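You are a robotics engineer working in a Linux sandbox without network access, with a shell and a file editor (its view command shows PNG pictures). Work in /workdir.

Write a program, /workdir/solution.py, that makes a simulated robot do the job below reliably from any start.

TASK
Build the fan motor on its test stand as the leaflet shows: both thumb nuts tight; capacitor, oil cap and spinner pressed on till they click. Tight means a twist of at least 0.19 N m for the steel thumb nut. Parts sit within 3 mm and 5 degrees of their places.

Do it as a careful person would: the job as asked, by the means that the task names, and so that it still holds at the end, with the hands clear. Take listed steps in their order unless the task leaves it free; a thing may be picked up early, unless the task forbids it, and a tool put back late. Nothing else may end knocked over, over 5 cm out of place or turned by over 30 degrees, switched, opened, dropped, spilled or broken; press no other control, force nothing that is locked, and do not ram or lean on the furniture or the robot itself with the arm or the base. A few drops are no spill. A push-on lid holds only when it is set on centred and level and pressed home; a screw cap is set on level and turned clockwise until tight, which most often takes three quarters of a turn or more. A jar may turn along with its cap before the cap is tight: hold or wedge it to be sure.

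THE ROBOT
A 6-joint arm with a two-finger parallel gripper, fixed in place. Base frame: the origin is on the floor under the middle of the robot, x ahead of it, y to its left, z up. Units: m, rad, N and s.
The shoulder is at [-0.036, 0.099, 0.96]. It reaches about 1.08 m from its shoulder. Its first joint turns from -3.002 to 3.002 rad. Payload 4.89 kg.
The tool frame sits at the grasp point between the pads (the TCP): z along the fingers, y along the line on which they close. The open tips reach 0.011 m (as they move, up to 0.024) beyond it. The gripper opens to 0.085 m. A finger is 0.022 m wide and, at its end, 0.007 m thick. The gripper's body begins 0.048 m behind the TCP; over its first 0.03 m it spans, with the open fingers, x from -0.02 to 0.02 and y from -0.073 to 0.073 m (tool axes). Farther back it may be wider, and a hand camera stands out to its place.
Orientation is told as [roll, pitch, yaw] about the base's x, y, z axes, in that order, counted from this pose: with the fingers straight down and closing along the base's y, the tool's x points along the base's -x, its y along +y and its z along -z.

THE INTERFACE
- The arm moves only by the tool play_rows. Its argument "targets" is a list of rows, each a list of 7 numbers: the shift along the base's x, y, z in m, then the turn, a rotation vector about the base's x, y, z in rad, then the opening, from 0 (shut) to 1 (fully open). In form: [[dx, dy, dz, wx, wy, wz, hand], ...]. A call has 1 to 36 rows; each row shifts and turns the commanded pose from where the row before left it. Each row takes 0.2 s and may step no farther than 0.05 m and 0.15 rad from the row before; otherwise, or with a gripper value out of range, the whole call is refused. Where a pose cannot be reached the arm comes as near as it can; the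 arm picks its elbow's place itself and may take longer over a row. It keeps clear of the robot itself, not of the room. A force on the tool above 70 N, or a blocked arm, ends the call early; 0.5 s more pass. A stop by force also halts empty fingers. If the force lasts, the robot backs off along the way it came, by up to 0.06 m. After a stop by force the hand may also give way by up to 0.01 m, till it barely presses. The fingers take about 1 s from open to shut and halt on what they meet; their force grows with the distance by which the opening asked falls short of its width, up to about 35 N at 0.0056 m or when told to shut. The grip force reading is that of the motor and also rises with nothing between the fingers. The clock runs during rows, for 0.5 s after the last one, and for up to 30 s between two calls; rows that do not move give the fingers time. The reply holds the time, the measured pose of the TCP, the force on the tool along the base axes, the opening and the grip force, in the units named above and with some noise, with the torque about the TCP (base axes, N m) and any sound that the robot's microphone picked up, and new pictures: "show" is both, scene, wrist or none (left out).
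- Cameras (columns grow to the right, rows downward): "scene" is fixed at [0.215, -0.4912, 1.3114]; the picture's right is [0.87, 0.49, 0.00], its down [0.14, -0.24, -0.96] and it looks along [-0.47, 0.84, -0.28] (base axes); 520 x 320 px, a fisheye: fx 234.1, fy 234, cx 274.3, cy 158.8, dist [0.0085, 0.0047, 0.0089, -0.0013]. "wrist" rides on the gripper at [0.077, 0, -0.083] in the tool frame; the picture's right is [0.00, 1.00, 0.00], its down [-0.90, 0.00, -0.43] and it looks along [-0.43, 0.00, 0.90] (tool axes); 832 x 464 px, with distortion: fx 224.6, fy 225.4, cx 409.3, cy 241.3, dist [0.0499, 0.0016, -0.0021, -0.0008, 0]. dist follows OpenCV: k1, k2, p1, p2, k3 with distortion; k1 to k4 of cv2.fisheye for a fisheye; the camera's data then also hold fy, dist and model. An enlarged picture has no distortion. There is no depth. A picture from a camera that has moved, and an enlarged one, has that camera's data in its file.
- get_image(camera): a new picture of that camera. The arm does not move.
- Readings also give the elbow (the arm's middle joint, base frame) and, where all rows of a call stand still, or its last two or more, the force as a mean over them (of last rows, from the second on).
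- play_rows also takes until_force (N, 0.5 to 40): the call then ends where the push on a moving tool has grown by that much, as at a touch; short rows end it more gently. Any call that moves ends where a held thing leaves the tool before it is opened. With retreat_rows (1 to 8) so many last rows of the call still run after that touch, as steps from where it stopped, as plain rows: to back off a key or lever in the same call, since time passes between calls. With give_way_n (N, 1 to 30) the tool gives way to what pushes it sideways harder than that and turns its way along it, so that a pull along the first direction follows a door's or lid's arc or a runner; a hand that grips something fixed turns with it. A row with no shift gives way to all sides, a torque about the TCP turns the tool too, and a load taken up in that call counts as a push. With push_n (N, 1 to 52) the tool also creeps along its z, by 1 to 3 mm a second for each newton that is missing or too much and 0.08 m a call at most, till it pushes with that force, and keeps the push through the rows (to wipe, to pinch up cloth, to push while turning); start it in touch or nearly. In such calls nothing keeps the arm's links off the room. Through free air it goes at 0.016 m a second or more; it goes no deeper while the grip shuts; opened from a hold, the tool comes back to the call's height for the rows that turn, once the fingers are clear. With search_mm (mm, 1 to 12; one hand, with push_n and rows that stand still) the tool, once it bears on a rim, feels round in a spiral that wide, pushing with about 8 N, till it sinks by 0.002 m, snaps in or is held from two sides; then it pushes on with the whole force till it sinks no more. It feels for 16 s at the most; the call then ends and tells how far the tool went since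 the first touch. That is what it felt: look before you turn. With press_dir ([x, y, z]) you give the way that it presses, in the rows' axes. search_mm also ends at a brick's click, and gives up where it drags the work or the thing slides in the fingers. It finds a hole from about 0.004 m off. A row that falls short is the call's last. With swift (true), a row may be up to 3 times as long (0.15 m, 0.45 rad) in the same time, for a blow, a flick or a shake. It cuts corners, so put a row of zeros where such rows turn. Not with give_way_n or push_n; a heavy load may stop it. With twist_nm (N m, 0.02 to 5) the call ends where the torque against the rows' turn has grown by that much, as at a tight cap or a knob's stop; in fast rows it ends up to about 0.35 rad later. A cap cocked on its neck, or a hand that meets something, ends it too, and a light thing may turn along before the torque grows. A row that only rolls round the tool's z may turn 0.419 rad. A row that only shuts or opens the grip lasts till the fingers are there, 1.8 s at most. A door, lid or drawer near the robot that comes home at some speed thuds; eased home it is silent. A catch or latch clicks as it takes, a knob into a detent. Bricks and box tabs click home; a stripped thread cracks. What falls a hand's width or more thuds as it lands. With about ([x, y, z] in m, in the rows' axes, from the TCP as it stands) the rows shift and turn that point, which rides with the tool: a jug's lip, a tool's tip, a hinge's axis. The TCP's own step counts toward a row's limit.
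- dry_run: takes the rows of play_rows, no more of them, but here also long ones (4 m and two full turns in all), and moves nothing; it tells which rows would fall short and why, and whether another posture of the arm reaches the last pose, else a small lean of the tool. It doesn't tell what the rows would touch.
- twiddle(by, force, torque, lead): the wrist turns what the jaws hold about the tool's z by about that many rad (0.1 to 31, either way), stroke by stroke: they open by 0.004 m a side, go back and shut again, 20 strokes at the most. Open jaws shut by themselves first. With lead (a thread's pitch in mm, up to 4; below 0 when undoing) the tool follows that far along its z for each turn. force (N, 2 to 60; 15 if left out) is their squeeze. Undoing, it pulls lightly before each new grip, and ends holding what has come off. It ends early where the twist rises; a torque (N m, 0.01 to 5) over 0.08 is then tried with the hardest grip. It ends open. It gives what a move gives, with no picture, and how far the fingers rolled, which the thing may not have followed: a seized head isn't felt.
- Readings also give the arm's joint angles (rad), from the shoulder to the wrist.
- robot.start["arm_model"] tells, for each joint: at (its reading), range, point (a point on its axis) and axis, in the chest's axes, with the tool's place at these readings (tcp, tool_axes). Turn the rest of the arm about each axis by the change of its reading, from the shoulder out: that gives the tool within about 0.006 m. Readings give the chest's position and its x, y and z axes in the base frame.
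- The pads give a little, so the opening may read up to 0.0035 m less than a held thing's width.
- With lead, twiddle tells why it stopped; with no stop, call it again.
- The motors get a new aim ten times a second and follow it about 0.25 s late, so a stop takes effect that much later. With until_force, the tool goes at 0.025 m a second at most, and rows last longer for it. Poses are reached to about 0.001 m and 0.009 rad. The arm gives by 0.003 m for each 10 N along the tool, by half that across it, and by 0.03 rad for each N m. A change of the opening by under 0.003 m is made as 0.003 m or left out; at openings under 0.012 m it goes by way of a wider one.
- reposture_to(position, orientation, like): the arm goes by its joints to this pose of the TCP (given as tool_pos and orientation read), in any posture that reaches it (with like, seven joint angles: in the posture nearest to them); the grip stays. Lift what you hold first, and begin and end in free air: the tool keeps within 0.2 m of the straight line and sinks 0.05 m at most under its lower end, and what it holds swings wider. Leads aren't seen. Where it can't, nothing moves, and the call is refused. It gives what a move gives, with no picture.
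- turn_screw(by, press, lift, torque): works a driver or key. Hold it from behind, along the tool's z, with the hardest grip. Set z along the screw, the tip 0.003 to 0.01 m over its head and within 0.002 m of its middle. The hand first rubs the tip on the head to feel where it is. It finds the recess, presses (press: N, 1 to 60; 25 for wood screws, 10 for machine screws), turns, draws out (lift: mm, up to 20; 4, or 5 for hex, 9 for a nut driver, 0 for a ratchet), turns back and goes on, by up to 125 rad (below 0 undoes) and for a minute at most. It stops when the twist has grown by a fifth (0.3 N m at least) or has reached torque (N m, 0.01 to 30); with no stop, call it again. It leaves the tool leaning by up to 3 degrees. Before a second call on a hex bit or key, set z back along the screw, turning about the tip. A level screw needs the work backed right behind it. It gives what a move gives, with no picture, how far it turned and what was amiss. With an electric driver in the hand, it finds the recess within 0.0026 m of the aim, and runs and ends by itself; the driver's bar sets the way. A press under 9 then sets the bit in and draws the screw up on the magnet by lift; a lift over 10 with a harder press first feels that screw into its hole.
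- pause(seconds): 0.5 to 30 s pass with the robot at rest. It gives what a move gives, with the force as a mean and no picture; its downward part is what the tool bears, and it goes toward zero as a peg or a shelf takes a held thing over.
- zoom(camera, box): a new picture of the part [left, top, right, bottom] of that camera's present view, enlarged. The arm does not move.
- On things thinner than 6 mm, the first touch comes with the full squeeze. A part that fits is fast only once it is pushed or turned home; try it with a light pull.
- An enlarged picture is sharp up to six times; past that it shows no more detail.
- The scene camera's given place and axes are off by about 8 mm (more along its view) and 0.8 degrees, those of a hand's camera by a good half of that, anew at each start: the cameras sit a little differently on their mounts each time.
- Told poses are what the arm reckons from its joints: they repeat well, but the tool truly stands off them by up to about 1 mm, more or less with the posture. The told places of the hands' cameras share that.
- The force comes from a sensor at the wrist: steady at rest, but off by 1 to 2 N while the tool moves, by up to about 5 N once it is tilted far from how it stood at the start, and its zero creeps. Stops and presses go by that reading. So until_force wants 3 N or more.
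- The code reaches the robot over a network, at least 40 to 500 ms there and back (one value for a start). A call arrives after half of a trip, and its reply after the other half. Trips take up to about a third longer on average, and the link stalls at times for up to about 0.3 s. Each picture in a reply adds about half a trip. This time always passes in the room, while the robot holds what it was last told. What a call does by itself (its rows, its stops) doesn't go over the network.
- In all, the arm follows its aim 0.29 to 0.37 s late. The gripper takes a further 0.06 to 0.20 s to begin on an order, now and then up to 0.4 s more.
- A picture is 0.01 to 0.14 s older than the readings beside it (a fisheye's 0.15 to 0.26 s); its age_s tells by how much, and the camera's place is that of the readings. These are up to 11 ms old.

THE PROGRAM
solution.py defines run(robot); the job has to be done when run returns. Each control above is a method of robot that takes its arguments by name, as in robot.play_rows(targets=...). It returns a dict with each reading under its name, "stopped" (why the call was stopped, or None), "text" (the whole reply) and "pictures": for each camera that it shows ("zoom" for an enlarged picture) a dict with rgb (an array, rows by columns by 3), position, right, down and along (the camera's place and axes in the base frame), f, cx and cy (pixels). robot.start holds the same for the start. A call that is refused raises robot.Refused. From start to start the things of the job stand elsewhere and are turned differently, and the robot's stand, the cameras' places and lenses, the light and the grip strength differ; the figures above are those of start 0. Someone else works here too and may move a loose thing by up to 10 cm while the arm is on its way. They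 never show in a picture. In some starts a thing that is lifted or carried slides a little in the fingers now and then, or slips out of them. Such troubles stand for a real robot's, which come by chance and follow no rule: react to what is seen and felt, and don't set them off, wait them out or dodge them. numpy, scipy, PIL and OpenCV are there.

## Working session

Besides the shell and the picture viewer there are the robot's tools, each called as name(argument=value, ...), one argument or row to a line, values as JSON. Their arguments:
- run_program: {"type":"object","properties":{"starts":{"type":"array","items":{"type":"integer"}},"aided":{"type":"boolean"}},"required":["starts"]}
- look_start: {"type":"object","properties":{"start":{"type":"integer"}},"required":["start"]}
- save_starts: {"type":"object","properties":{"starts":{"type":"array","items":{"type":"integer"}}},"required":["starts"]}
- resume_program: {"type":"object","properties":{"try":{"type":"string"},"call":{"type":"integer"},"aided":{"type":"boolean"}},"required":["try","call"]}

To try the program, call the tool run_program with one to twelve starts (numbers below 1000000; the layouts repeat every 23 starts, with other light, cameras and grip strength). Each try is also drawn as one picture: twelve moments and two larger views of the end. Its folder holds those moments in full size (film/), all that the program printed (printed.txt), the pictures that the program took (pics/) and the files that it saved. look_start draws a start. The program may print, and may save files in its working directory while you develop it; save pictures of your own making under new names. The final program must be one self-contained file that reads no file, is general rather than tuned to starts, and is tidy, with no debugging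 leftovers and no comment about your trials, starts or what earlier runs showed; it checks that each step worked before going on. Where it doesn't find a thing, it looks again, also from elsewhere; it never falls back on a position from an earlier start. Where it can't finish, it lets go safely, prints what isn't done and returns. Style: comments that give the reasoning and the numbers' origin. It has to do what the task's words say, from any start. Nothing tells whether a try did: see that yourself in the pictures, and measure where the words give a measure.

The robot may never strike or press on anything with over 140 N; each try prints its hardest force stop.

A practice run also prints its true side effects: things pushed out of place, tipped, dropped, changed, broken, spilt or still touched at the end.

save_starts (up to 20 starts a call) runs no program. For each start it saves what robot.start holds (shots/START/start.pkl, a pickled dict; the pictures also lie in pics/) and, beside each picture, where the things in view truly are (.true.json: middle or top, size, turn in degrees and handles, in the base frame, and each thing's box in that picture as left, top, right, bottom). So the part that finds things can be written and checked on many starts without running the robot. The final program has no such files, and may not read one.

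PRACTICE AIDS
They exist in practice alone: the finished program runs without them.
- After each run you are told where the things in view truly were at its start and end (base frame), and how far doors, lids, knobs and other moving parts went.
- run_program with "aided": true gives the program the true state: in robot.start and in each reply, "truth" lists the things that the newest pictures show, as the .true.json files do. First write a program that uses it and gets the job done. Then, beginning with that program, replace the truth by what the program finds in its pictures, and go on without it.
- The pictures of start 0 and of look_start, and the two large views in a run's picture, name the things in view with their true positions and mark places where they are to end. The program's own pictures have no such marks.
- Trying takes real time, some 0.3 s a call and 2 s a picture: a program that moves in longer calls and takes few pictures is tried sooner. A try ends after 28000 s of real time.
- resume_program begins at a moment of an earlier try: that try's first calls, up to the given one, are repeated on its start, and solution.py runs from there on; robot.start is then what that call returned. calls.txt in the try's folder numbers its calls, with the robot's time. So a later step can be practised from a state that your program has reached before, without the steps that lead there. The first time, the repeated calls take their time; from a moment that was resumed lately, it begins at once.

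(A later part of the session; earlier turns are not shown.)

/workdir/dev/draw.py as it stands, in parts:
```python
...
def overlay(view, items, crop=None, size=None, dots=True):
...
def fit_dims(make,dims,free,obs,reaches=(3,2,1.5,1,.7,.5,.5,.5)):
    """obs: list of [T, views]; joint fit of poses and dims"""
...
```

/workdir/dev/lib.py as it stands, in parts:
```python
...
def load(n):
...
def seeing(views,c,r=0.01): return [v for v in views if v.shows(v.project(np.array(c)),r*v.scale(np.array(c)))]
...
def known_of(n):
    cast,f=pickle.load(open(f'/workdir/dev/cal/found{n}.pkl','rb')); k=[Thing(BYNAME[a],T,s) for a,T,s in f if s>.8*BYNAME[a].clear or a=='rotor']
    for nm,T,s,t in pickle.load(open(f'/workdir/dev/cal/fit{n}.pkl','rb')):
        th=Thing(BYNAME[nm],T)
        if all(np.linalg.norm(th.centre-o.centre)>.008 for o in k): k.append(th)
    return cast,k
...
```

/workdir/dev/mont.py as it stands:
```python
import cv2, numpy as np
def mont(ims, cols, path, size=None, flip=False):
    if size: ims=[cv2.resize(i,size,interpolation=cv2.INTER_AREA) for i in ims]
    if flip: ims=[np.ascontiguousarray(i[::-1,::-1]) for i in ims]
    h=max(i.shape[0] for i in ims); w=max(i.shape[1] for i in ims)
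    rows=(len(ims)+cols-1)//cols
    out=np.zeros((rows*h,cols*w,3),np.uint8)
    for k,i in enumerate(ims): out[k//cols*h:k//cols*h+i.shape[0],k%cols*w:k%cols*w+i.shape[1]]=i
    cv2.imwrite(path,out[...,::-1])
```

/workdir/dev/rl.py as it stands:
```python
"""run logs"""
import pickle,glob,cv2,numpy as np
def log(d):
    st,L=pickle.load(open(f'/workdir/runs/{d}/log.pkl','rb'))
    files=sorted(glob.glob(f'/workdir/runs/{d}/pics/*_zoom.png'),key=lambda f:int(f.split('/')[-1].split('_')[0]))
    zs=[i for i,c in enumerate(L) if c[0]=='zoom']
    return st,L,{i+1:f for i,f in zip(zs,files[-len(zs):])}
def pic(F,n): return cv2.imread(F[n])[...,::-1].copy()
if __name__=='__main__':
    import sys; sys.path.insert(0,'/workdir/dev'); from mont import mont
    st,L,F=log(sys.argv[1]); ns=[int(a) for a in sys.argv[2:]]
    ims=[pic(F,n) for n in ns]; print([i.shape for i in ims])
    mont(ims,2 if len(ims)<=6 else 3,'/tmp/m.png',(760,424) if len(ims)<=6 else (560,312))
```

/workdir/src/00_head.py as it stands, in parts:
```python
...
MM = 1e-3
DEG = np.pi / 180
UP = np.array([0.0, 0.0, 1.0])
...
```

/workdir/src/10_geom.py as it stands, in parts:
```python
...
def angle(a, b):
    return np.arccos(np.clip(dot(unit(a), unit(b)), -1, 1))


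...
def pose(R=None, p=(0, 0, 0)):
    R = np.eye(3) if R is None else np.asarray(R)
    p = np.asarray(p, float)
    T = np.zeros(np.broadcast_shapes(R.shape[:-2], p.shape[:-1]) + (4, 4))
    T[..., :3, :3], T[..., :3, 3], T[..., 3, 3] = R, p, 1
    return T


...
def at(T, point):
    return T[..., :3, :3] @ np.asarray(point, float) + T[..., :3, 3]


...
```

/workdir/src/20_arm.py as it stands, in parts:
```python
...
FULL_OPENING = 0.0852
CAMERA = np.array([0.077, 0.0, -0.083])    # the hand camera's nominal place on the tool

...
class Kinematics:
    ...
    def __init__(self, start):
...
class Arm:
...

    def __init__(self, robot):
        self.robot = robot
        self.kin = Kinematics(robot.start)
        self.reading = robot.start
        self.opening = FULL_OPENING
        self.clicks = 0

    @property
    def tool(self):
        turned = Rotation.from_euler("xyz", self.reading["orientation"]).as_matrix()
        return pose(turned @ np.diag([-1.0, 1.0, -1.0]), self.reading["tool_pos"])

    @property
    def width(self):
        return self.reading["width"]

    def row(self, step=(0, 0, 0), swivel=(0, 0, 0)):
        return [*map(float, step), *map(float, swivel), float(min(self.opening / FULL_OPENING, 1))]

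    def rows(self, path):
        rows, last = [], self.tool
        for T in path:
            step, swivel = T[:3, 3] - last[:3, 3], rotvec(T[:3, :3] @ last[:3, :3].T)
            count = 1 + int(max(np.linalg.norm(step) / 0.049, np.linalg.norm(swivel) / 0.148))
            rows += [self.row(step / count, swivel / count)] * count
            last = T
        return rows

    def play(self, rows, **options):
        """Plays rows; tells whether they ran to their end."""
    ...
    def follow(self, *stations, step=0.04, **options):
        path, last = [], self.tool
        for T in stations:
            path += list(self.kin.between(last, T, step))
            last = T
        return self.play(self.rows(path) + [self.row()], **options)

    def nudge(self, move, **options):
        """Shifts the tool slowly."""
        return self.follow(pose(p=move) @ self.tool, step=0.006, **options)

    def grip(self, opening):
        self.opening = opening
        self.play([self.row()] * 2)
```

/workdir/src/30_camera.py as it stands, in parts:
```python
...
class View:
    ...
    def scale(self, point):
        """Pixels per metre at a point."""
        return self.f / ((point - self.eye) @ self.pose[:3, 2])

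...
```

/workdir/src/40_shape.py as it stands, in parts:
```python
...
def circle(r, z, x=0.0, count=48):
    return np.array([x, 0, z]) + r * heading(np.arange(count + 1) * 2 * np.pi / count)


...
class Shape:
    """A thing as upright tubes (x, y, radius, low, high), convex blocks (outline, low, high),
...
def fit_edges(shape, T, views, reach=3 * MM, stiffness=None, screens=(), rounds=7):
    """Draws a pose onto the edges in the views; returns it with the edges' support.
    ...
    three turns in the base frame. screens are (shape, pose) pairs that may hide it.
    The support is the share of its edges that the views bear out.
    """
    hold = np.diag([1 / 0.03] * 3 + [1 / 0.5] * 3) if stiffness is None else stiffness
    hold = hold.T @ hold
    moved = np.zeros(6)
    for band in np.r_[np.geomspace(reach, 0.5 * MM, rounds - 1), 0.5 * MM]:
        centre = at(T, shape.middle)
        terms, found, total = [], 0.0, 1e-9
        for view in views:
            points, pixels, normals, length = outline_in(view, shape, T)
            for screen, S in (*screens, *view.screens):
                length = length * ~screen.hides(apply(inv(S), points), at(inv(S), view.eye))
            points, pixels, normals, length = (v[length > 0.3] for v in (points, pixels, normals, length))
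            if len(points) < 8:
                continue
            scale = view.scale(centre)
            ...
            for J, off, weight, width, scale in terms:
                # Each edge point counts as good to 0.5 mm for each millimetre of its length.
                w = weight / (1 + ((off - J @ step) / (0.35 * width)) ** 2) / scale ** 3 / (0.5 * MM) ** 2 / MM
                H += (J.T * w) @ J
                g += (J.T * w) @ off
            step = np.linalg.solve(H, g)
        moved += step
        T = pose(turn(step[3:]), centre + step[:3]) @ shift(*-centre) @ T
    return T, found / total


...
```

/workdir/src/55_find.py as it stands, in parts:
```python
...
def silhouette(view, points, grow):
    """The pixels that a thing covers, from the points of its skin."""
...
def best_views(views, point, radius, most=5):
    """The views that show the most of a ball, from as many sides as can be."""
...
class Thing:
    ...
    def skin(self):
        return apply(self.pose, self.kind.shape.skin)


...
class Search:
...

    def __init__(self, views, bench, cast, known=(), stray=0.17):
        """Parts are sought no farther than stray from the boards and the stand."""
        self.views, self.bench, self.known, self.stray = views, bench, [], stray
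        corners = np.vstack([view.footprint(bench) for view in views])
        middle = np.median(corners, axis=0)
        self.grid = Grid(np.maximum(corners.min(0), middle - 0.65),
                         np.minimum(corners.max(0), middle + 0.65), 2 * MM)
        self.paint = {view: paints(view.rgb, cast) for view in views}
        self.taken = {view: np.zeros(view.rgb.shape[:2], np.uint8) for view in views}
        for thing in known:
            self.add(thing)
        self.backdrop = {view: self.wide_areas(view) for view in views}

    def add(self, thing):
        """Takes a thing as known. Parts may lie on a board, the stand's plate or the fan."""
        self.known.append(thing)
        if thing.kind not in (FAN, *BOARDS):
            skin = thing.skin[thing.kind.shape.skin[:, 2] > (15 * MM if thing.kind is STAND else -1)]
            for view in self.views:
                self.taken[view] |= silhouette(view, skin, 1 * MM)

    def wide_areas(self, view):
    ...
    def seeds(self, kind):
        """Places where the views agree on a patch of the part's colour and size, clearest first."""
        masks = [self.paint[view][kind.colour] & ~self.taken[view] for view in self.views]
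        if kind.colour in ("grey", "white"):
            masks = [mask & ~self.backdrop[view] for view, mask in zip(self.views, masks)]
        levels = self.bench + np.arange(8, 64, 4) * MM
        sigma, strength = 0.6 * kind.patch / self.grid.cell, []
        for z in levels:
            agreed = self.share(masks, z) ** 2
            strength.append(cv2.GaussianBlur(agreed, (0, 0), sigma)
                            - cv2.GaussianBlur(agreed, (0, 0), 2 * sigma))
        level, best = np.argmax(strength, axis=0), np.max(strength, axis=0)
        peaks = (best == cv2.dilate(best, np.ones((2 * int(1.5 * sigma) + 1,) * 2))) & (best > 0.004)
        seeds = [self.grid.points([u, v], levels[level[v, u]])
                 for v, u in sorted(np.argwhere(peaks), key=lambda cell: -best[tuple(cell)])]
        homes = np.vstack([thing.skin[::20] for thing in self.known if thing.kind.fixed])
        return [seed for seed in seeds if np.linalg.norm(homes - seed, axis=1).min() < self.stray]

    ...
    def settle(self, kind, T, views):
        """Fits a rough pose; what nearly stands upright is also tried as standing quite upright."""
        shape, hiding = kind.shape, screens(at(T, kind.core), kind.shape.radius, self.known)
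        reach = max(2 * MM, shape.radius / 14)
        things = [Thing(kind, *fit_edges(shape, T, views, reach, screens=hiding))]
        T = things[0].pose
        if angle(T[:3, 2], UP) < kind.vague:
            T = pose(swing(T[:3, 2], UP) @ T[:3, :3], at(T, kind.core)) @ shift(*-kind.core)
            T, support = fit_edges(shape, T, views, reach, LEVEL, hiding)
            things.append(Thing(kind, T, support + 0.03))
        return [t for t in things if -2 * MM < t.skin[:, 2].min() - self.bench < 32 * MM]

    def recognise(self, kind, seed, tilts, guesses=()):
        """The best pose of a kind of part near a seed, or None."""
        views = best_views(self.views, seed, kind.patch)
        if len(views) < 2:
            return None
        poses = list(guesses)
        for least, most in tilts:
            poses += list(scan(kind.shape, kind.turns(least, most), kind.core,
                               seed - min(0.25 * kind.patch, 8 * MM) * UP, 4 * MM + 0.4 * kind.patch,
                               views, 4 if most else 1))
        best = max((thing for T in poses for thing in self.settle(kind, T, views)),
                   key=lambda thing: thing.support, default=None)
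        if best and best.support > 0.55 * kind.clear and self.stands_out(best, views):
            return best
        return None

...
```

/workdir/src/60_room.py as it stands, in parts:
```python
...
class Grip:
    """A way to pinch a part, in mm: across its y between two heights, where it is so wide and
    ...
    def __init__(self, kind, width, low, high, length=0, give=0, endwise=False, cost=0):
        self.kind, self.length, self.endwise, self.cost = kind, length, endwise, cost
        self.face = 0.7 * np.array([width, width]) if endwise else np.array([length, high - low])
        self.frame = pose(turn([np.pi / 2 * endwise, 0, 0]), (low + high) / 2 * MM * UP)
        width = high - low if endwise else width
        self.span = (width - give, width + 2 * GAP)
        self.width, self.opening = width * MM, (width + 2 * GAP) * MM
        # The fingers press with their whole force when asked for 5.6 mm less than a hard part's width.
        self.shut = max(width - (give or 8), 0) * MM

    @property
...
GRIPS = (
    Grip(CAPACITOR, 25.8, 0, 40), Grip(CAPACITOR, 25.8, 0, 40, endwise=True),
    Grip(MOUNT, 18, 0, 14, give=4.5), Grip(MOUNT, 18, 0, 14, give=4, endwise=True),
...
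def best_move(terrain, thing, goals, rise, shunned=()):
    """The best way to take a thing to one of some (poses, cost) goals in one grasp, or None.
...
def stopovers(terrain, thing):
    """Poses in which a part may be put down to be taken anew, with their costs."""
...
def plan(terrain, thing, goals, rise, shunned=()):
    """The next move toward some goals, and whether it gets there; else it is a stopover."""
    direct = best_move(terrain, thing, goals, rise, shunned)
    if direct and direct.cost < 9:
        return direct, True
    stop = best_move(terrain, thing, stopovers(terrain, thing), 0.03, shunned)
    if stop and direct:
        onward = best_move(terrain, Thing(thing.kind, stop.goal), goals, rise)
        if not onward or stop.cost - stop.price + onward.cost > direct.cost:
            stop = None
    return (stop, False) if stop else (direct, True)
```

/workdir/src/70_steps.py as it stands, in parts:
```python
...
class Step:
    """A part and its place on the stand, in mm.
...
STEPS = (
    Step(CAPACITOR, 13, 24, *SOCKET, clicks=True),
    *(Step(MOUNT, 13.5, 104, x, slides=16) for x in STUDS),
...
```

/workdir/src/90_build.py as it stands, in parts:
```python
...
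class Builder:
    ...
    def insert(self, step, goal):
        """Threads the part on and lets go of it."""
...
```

View /tmp/m.png

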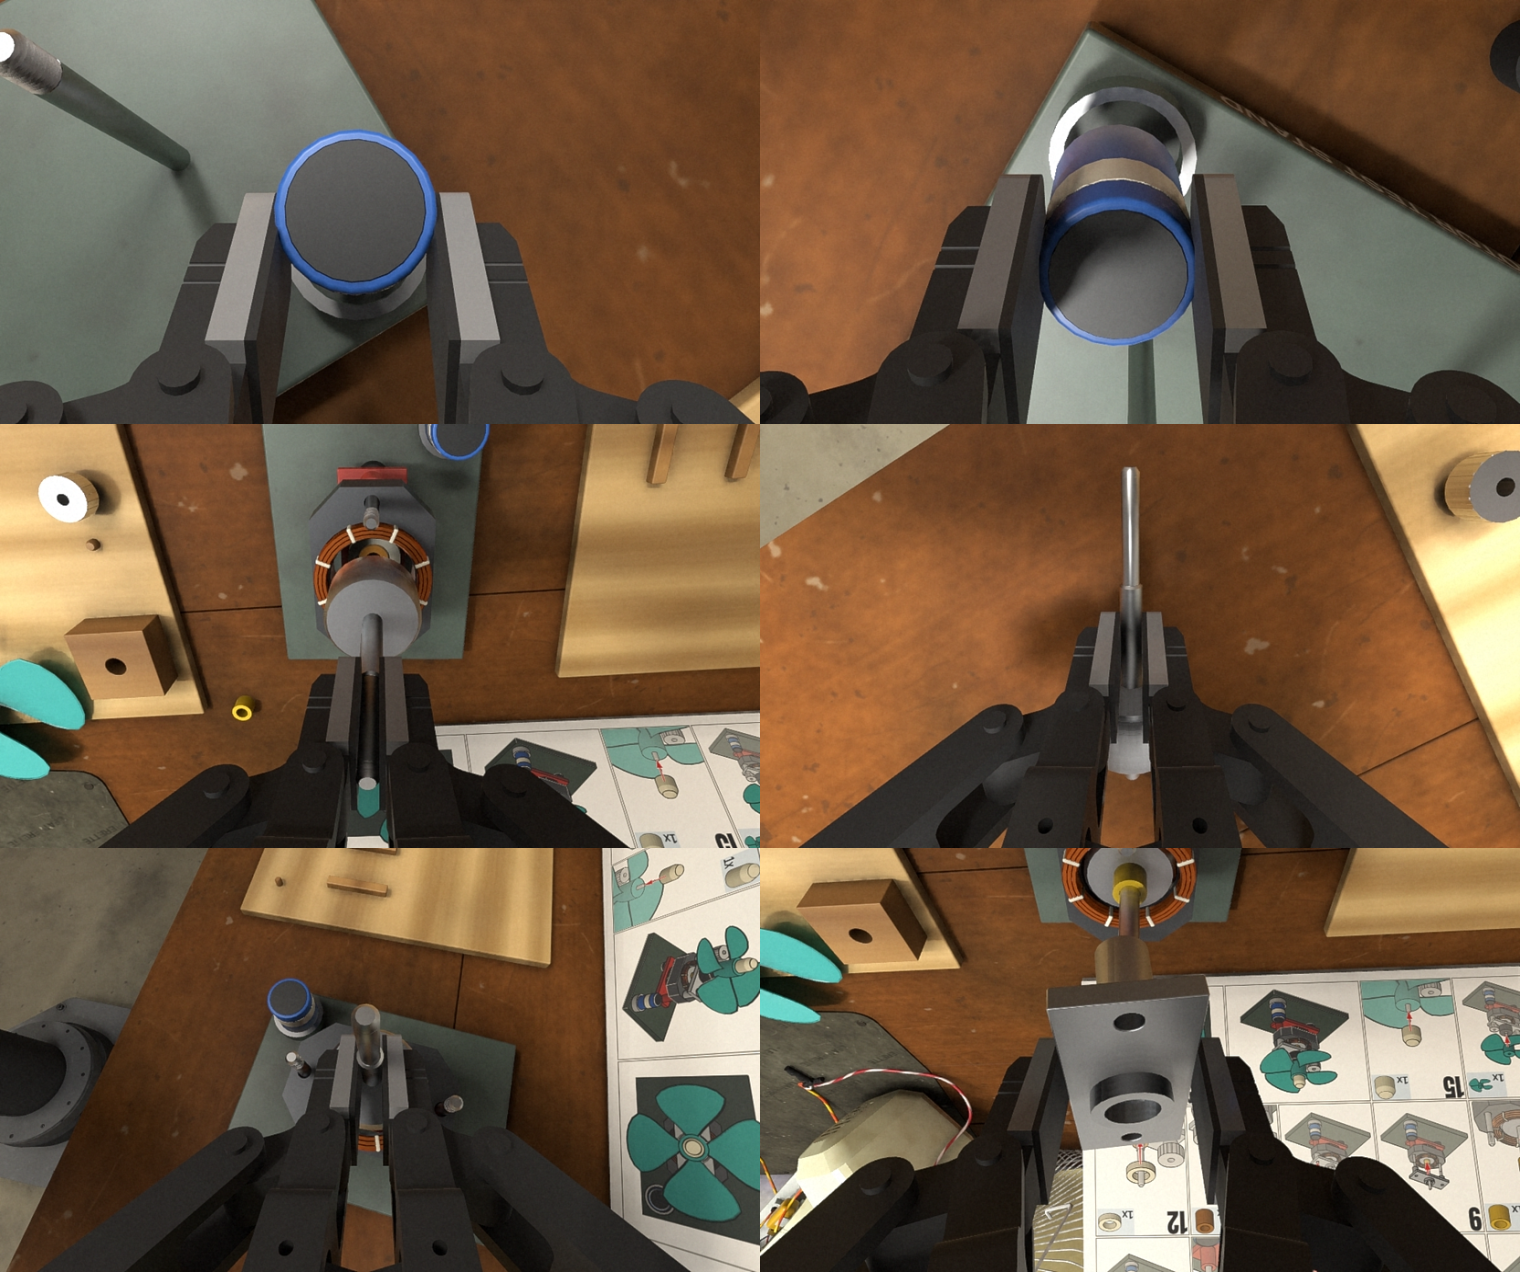

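```bash
cd /workdir && cat dev/t18.py; cat dev/lib.py; cat dev/t27.py; cat dev/t10.py; cat dev/draw.py | head -40
```

```text
from draw import *
ims=[]
def front(v,tool,w,keep=None):
    yy,zz=np.meshgrid(np.arange(-60,60.01,.1),np.arange(-45,6,.1)); P=apply(tool@shift(z=tip_reach(w*MM)),np.stack([0*yy+11,yy,zz],-1).reshape(-1,3)*MM).reshape(*yy.shape,3)
    im=sample(v.rgb,v.project(P)); g=sample(v.tone.mean(2),v.project(P))[150:380].mean(0); y=yy[0]
    gr=np.abs(np.gradient(g)); win=(abs(abs(y)-w/2-4)<6)
    a=gr*win; c=[np.sum(a*np.roll(a[::-1],k)) for k in range(-60,61)]; k=np.argmax(c)-60
    pk=[round(y[i],1) for i in range(1,len(y)-1) if a[i]>a[i-1] and a[i]>=a[i+1] and a[i]>.25*a.max()]
    return k*.05,[float(p) for p in pk],im
for n in (0,8):
  d=pickle.load(open(f'runs/014_start{n}/log.pkl','rb'))['log']; c=pickle.load(open(f'dev/cal/{n}.pkl','rb'))
  for l in d[:5]:
    l['pic']['rgb']=cv2.imdecode(np.frombuffer(l['pic']['rgb'],np.uint8),1); v=View(l['pic'],l['tool'],c[0]); w=l['width']/MM
    m,pk,im=front(v,l['tool'],w); print(n,round(w,1),round(m,2),pk)
    if l['tag']=='o25':
        for t in range(0,510,50): cv2.line(im,(590,t),(610,t),(0,255,0))
        cv2.line(im,(600,0),(600,510),(0,255,0)); ims.append(im[:,300:900])
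mont(ims,2,'pics/v.png')
out=[]
for n in range(23):
    d=load(n); l=[l for l in d['log'] if l['tag']=='fingers'][0]; out.append(round(front(l['view'],l['tool'],85.2)[0],2))
print(np.array(out))
import glob, pickle, time, sys, os
sys.path.insert(0,'/workdir/dev')
from mont import mont
for _f in sorted(glob.glob('/workdir/src/*.py')): exec(compile(open(_f).read(), _f, 'exec'))
np.set_printoptions(precision=4, suppress=True, linewidth=170)
def load(n):
    d=pickle.load(open(glob.glob(f'/workdir/runs/01[01]_start{n}/log.pkl')[0],'rb'))
    for l in d['log']:
        l['pic']['rgb']=cv2.imdecode(np.frombuffer(l['pic']['rgb'],np.uint8),1)
    cal=f'/workdir/dev/cal/{n}.pkl'
    c=pickle.load(open(cal,'rb')) if os.path.exists(cal) else None
    for l in d['log'][1:]: l['view']=View(l['pic'],c[0] if c else np.eye(4))
    d['survey']=[l['view'] for l in d['log'] if l['tag'] in('survey','cal')]
    if c:
        for v,p in zip(d['survey'],c[2]): v.pose=p
        d['z']=c[1]; d['mount']=c[0]
    th={}
    for l in [d['start']]+d['log']:
        for t in l['truth'] or []: th[t['name'],tuple(t['centre'])]=t
    d['things']=list(th.values())
    return d
TRUE={'motor test stand':STAND,'run capacitor':CAPACITOR,'rubber mount':MOUNT,'red rear':REAR,'sleeve bearing':BEARING,'felt ring':FELT,'wound stator':STATOR,'cage rotor':ROTOR,'yellow spacer':SPACER,'silver front':FRONT,'thumb nut':NUT,'oil cap':CAP,'fan blade':FAN,'spinner':SPINNER}
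def kind_of(name):
    for k,v in TRUE.items():
        if k in name: return v
def seeing(views,c,r=0.01): return [v for v in views if v.shows(v.project(np.array(c)),r*v.scale(np.array(c)))]
DEBUG=False
BYNAME={k.name:k for k in TRUE.values()}
def known_of(n):
    cast,f=pickle.load(open(f'/workdir/dev/cal/found{n}.pkl','rb')); k=[Thing(BYNAME[a],T,s) for a,T,s in f if s>.8*BYNAME[a].clear or a=='rotor']
    for nm,T,s,t in pickle.load(open(f'/workdir/dev/cal/fit{n}.pkl','rb')):
        th=Thing(BYNAME[nm],T)
        if all(np.linalg.norm(th.centre-o.centre)>.008 for o in k): k.append(th)
    return cast,k
BYNAME.update({b.name:b for b in BOARDS})
from draw import *
def desc(m,kin):
    if m is None: return 'None'
    G=inv(m.start)@m.pick
    return 'c%.1f w%.0f phi%.0f pick %.0f place %.0f'%(m.cost,m.grip.width/MM,angle(G[:3,2],-UP)/DEG,angle(m.pick[:3,2],-UP)/DEG,angle(m.place[:3,2],-UP)/DEG)
def world(n):
    f=f'dev/cal/ground{n}.pkl'; cast,k=known_of(n)
    st=pickle.load(open(f'shots/{n}/start.pkl','rb')); kin=Kinematics(st)
    if os.path.exists(f):
        g=Ground.__new__(Ground); g.__dict__=pickle.load(open(f,'rb')); g.grid=Grid(k[0].pose[:3,3]-.62,k[0].pose[:3,3]+.62,1.5*MM)
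    else:
        d=load(n); g=Ground(kin,Search(d['survey'],d['z'],cast,k),k[0].pose[:3,3]); pickle.dump({a:b for a,b in g.__dict__.items() if a!='grid'},open(f,'wb'))
    return kin,g,k
if __name__=='__main__':
  for n in [int(a) for a in sys.argv[1:]]:
    kin,g,k=world(n); S=k[0].pose; done=[]; t0=time.time(); out=[]
    for step in STEPS:
        c=[t for t in k if t.kind is step.kind and t not in done]
        if not c: out.append('%s missing'%step.kind.name); k.append(Thing(step.kind,S@step.place)); done.append(k[-1]); continue
        th=c[0]
        for a in range(4):
            t1=time.time(); ter=Terrain(kin,g,[t for t in k if t is not th])
            m,direct=plan(ter,th,step.goals(S),step.rise-step.turns+.008)
            info='%s r%.2f tilt%.0f: %s t%.0f'%(th.kind.name,np.linalg.norm((th.centre-kin.base)[:2]),angle(th.pose[:3,2],UP)/DEG,desc(m,kin),time.time()-t1)
            if not direct:
                tl=angle(m.goal[:3,2],UP)/DEG; out.append(info+' STAGE %.0f'%tl); th.pose=m.goal if tl>30 else shift(*m.goal[:2,3],g.level)
            else:
                if m is None or m.cost>9 or angle(m.place[:3,2],-UP)>.9 or angle(m.pick[:3,2],-UP)>.9: out.append(info+(' FAIL' if m is None else ''))
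                break
        th.pose=S@step.place; done.append(th)
    print(n,'t%.0f'%(time.time()-t0)); print('\n'.join('    '+o for o in out),flush=True)
from draw import *
import lib
lib.DEBUG='-v' in sys.argv
bp=pickle.load(open('dev/boards.pkl','rb'))
for n in [int(a) for a in sys.argv[1:] if a!='-v']:
    d=load(n); vs=d['survey']; fits=pickle.load(open(f'dev/cal/fit{n}.pkl','rb')); t0=time.time(); rep=[]
    S=Search(vs,d['z'],cast_by_bench([v.rgb for v in vs])); S.complete([(STAND,1)]); c2=cast_by_stand(vs,S.known[0].pose)
    S=Search(vs,d['z'],c2,S.known); S.complete([(b,1) for b in BOARDS]); t1=time.time(); S.complete(KIT); known=S.known
    for K,cnt in KIT:
        if sum(t.kind is K for t in known)<cnt: rep.append('MISSING '+K.name)
    for K,T,t in [(kind_of(t['name']),T,t) for nm,T,s,t in fits]+[(BOARDS[k],bp[n,k],None) for k in (0,1)]:
        c=[th for th in known if th.kind is K]
        if not c: rep.append('no '+K.name); continue
        th=min(c,key=lambda th:np.linalg.norm(th.centre-at(T,K.core))); e=np.linalg.norm(th.centre-at(T,K.core))/MM; a=angle(T[:3,2-2*K.fixed],th.pose[:3,2-2*K.fixed])/DEG
        if K.reversible: a=min(a,180-a)
        if K is SPINNER: a=abs(angle(th.pose[:3,2],UP)/DEG-t['tilt']); e=max(0,e-4)
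        if e>2 or a>4: rep.append('%s e%.1f a%.0f s%.2f'%(K.name,e,a,th.support))
    print(n,'t',round(t1-t0),round(time.time()-t1),' '.join('%s%d'%(t.kind.name.split()[-1][:3],100*t.support) for t in known if t.support<t.kind.clear+.03),rep,flush=True)
    pickle.dump((c2,[(t.kind.name,t.pose,t.support) for t in known]),open(f'dev/cal/found{n}.pkl','wb'))
from lib import *
def overlay(view, items, crop=None, size=None, dots=True):
    im=view.rgb.copy(); off=np.zeros(2); k=1
    if crop is not None:
        c=view.project(crop[0]); h=crop[1]*view.scale(crop[0]); k=size/(2*h); off=c-h
        im=cv2.warpAffine(im,np.array([[k,0,-off[0]*k],[0,k,-off[1]*k]]),(size,size),flags=cv2.INTER_CUBIC)
    for it in items:
        S,T=it[:2]; col=it[2] if len(it)>2 else (0,255,0)
        _,px,_,ln=outline_in(view,S,T)
        for u in (px[ln>0]-off)*k: cv2.circle(im,tuple(np.round(u*16).astype(int)),14,col,-1,cv2.LINE_AA,4)
    return np.ascontiguousarray(im[::-1,::-1])
def label(im,t,y=16):
    cv2.putText(im,t,(3,y),0,.5,(0,0,0),3); cv2.putText(im,t,(3,y),0,.5,(255,255,255),1); return im
def fit_dims(make,dims,free,obs,reaches=(3,2,1.5,1,.7,.5,.5,.5)):
    """obs: list of [T, views]; joint fit of poses and dims"""
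    dims=dict(dims)
    for rc in reaches:
        S=make(**dims); Ss=[make(**dict(dims,**{f:dims[f]+1e-3})) for f in free]
        n=len(free); H=np.eye(n)*1e-2; g=np.zeros(n)
        for o in obs:
            o[0]=T=fit_edges(S,o[0],o[1],rc*MM,rounds=3)[0] if rc<=1 else o[0]
            Js=[];rs=[];ws=[]
            c=at(T,S.middle)
            for v in o[1]:
                P,px,nr,ln=outline_in(v,S,T); ok=ln>.3
                if ok.sum()<8: continue
                sc=v.scale(c); wd=max(rc*MM*sc,2); off,cl=nearest_edge(v,px[ok],nr[ok],int(np.ceil(wd)))
                cols=[]
                for S2 in Ss:
                    p2=outline_in(v,S2,T)[1]
                    cols.append(dot(p2-px,nr)[ok]/1e-3 if p2.shape==px.shape else 0*off)
                flat=(px-v.centre)/v.f; pull=np.c_[nr,-dot(nr,flat)]@v.pose[:3,:3].T*v.scale(P)[:,None]
                Js.append(np.c_[np.array(cols).T,pull[ok]*MM,np.cross(P-c,pull)[ok]*.03]);rs.append(off);ws.append(cl*ln[ok]/sc/MM/(1+(off/(.35*wd))**2))
            J=np.vstack(Js);r=np.concatenate(rs);w=np.concatenate(ws)
            A=(J.T*w)@J; b=(J.T*w)@r; A[n:,n:]+=np.eye(6)*1e-1
            K=np.linalg.inv(A[n:,n:]); H+=A[:n,:n]-A[:n,n:]@K@A[n:,:n]; g+=b[:n]-A[:n,n:]@K@b[n:]
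            o[2:]=[(K,A[n:,:n],b[n:],c)]
        x=np.linalg.solve(H,g)
        for f,e in zip(free,x): dims[f]+=e
        for o in obs:
```

```bash
cd /workdir && python3 -c "
import sys; sys.path.insert(0,'dev'); import rl
for d in ('019_start15','019_start0'): print(sorted(rl.log(d)[2])[24:40])"; python3 dev/rl.py 019_start15 56 58 60 81 83 85
```

```text
[50, 52, 54, 56, 58, 60, 65, 77, 79, 81, 83, 85, 90, 97, 99, 101]
[50, 52, 54, 56, 58, 60, 66, 72, 74, 76, 81, 88, 90, 92, 94, 96]
[(461, 832, 3), (461, 832, 3), (461, 832, 3), (461, 832, 3), (461, 832, 3), (461, 832, 3)]
```

View /tmp/m.png

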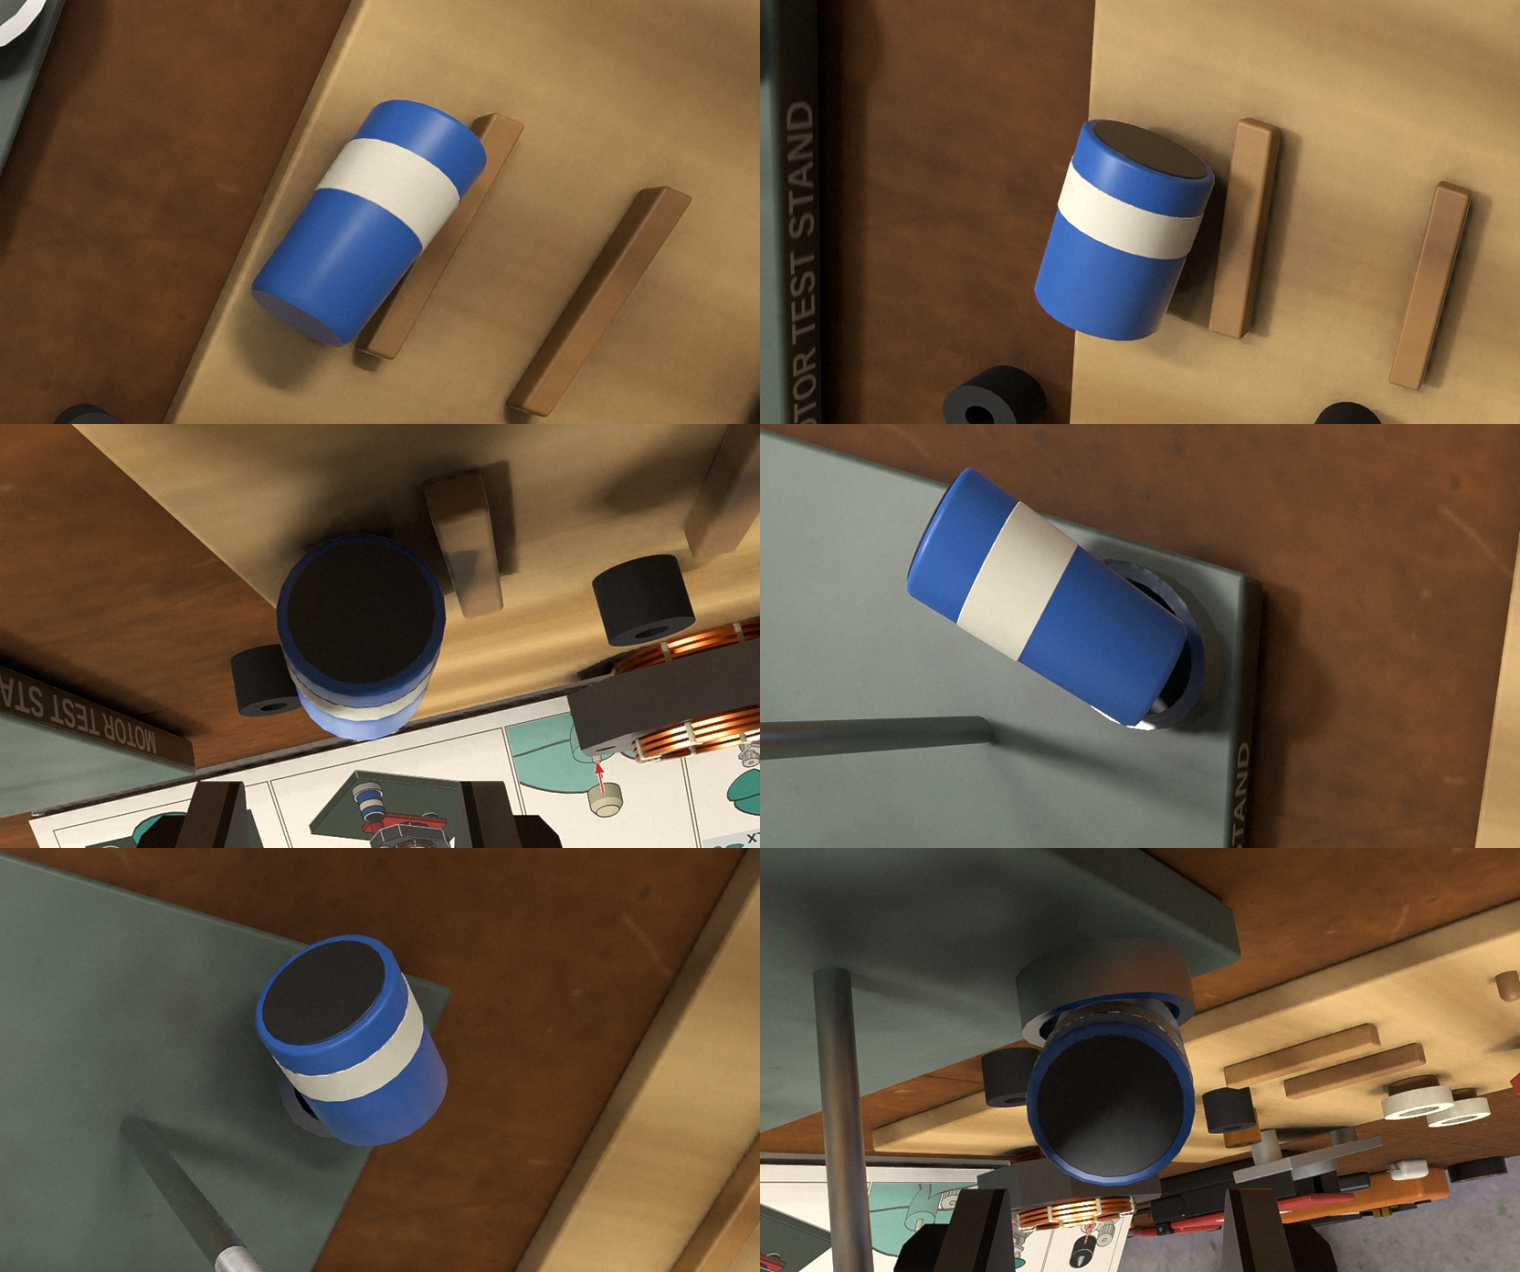

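```bash
cd /workdir && export OMP_NUM_THREADS=1 OPENBLAS_NUM_THREADS=1 && sed -n 40,60p dev/draw.py; cat > dev/t31.py <<'EOF'
from draw import *
obs=[]
for n in (0,1,3,4,6,8,9,12,13,15):
    d=load(n); cast,k=known_of(n); th=[t for t in k if t.kind is CAPACITOR][0]
    vs=[l['view'] for l in d['log'][1:] if l['tag'] not in('survey','cal','fingers')]
    vs=[v for v in seeing(vs,th.centre,0.025) if v.scale(th.centre)>3000]
    print(n,len(vs),[int(v.scale(th.centre)) for v in vs])
    if len(vs)>1: obs.append([th.pose,vs])
def make(r,h,r2,h2,b1,b2): return Shape([(0,0,r,0,h)],lines=[circle(r,b1),circle(r,b2),circle(r2,h2)])
dims=fit_dims(make,dict(r=12.9,h=39.3,r2=11,h2=40.5,b1=21.8,b2=32.1),['r','h','r2','h2','b1','b2'],obs,reaches=(1,1,.7,.7,.5,.5,.5)); print(dims)
S=make(**(dims if isinstance(dims,dict) else dims[0])); ims=[]
for o in obs:
    print(fit_edges(S,o[0],o[1],1*MM)[1], fit_edges(CAPACITOR.shape,o[0],o[1],1*MM)[1])
    for v in o[1][:2]: ims.append(overlay(v,[(S,o[0])],(at(o[0],S.middle),.028),380))
mont(ims[:12],4,'/tmp/m.png')
EOF
python3 dev/t31.py
```

```text
        for o in obs:
            K,B,b,c=o[2]; s=K@(b-B@x); o[0]=pose(turn(s[3:]*.03),c+s[:3]*MM)@shift(*-c)@o[0]
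    return dims
0 0 []
1 0 []
3 1 [3136]
4 0 []
6 0 []
8 2 [4610, 4559]
9 0 []
12 0 []
13 0 []
15 0 []
{'r': np.float64(13.080703064516397), 'h': np.float64(38.54406134598887), 'r2': np.float64(11.116015694433019), 'h2': np.float64(39.1853174778847), 'b1': np.float64(20.93355004021657), 'b2': np.float64(31.252362556238808)}
0.8368899728037845 0.6177298798294402
```

View /tmp/m.png

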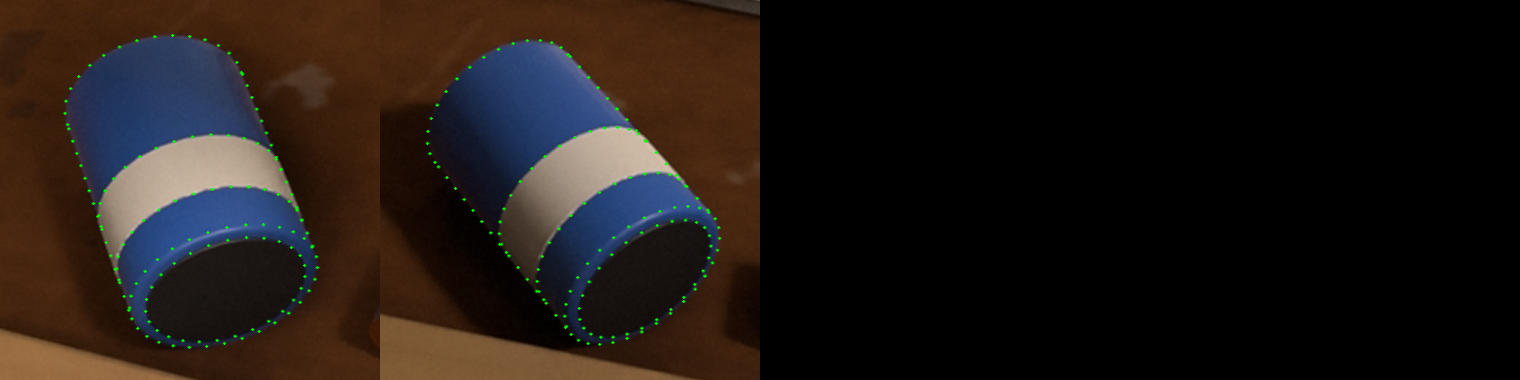

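```bash
cd /workdir && python3 - <<'EOF'
import sys; sys.path.insert(0,'/workdir/dev')
from ed import *
f='src/20_arm.py'
sub(f,'''CAMERA = np.array''','''STIFFNESS = 3800                           # N/m: how hard the arm resists being pushed aside
CAMERA = np.array''')
sub(f,'''    def row(self, step''','''    @property
    def force(self):
        return np.array(self.reading["force"])

    def row(self, step''')
sub(f,'''    def rows(self, path):
        rows, last = [], self.tool
''','''    def rows(self, path, start=None):
        rows, last = [], self.tool if start is None else start
''')
cut(f,'    def nudge(self','    def grip(self','''    def nudge(self, move):
        return self.follow(pose(p=move) @ self.tool, step=0.006)

    def lower(self, depth, force):
        """Goes straight down until it meets a force. A stop comes 0.25 s late, so at this
        pace, 4 mm a second, the force overshoots by only some 3 N."""
        count = int(np.ceil(depth / (0.8 * MM)))
        return self.play([self.row(-depth / count * UP)] * count, until_force=force)

''')
sub('src/40_shape.py','''    return T, found / total
''','''    # A few stray edges must not vouch for a thing that is all but hidden.
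    return T, found / max(total, 0.035 * len(views))
''')
sub('src/40_shape.py','[], 0.0, 1e-9','[], 0.0, 0.0')
f='src/60_room.py'
sub(f,'''        # The fingers press with their whole force when asked for 5.6 mm less than a hard part's width.
        self.shut = max(width - (give or 8), 0) * MM
''','''        # Only when told to shut do the fingers press with their whole force.
        self.shut = (width - give) * MM if give else 0.0
''')
sub(f,"Grip(CAPACITOR, 25.8, 0, 40), Grip(CAPACITOR, 25.8, 0, 40, endwise=True)","Grip(CAPACITOR, 26, 1, 39), Grip(CAPACITOR, 26, 0, 40, endwise=True)")
sub(f,'''    direct = best_move(terrain, thing, goals, rise, shunned)
    if direct and direct.cost < 9:
        return direct, True
    stop = best_move(terrain, thing, stopovers(terrain, thing), 0.03, shunned)
    if stop and direct:
''','''    direct = best_move(terrain, thing, goals, rise, shunned)
    # A part whose tilt cannot be seen well is first stood on the bench, which sets it upright.
    sure = thing.kind.vague < 5 * DEG or angle(thing.pose[:3, 2], UP) < 1 * DEG
    if direct and direct.cost < 9 and sure:
        return direct, True
    stop = best_move(terrain, thing, stopovers(terrain, thing), 0.03, shunned)
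    if stop and direct and sure:
''')
sub('src/70_steps.py','Step(CAPACITOR, 13, 24,','Step(CAPACITOR, 13.5, 23.5,')

f='src/55_find.py'
sub(f,'''    def __init__(self, views, bench, cast, known=(), stray=0.17):
        """Parts are sought no farther than stray from the boards and the stand."""
        self.views, self.bench, self.known, self.stray = views, bench, [], stray
''','''    def __init__(self, views, bench, cast, known=(), stray=0.17, sought=None):
        """Parts are sought no farther than stray from the boards and the stand. With a kind
        that is sought alone, its colour counts even on top of known things."""
        self.views, self.bench, self.known, self.stray = views, bench, [], stray
        self.spared = sought.colour if sought and sought.colour != "grey" else None
''')
sub(f,'''                self.taken[view] |= silhouette(view, skin, 1 * MM)
''','''                covered = silhouette(view, skin, 1 * MM)
                if self.spared not in (None, thing.kind.colour):
                    covered &= ~self.paint[view][self.spared]
                self.taken[view] |= covered

    @property
    def ceiling(self):
        """No part rests higher than this: on the highest known thing, or on the rotor board's block."""
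        return max([self.bench + 32 * MM] + [t.skin[:, 2].max() + 2 * MM for t in self.known if t.fitted])
''')
sub(f,"levels = self.bench + np.arange(8, 64, 4) * MM","levels = np.arange(self.bench + 8 * MM, self.ceiling + 32 * MM, 4 * MM)")
sub(f,"if -2 * MM < t.skin[:, 2].min() - self.bench < 32 * MM]","if self.bench - 2 * MM < t.skin[:, 2].min() < self.ceiling]")
sub(f,'''    def recognise(self, kind, seed, tilts, guesses=()):
        """The best pose of a kind of part near a seed, or None."""
        views = best_views(self.views, seed, kind.patch)
        if len(views) < 2:
            return None
        poses = list(guesses)
''','''    def match(self, kind, seed, tilts, views, guesses=()):
        """The pose near a seed whose edges the views bear out best, or None."""
        poses = list(guesses)
''')
sub(f,'''        best = max((thing for T in poses for thing in self.settle(kind, T, views)),
                   key=lambda thing: thing.support, default=None)
        if best and''','''        return max((thing for T in poses for thing in self.settle(kind, T, views)),
                   key=lambda thing: thing.support, default=None)

    def recognise(self, kind, seed, tilts, guesses=()):
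        """A part of this kind near a seed, or None."""
        views = best_views(self.views, seed, kind.patch)
        best = self.match(kind, seed, tilts, views, guesses) if len(views) > 1 else None
        if best and''')
EOF
grep -n "ceiling" src/*.py
```

```text
src/55_find.py:152:    def ceiling(self):
src/55_find.py:185:        levels = np.arange(self.bench + 8 * MM, self.ceiling + 32 * MM, 4 * MM)
src/55_find.py:243:        return [t for t in things if self.bench - 2 * MM < t.skin[:, 2].min() < self.ceiling]
```

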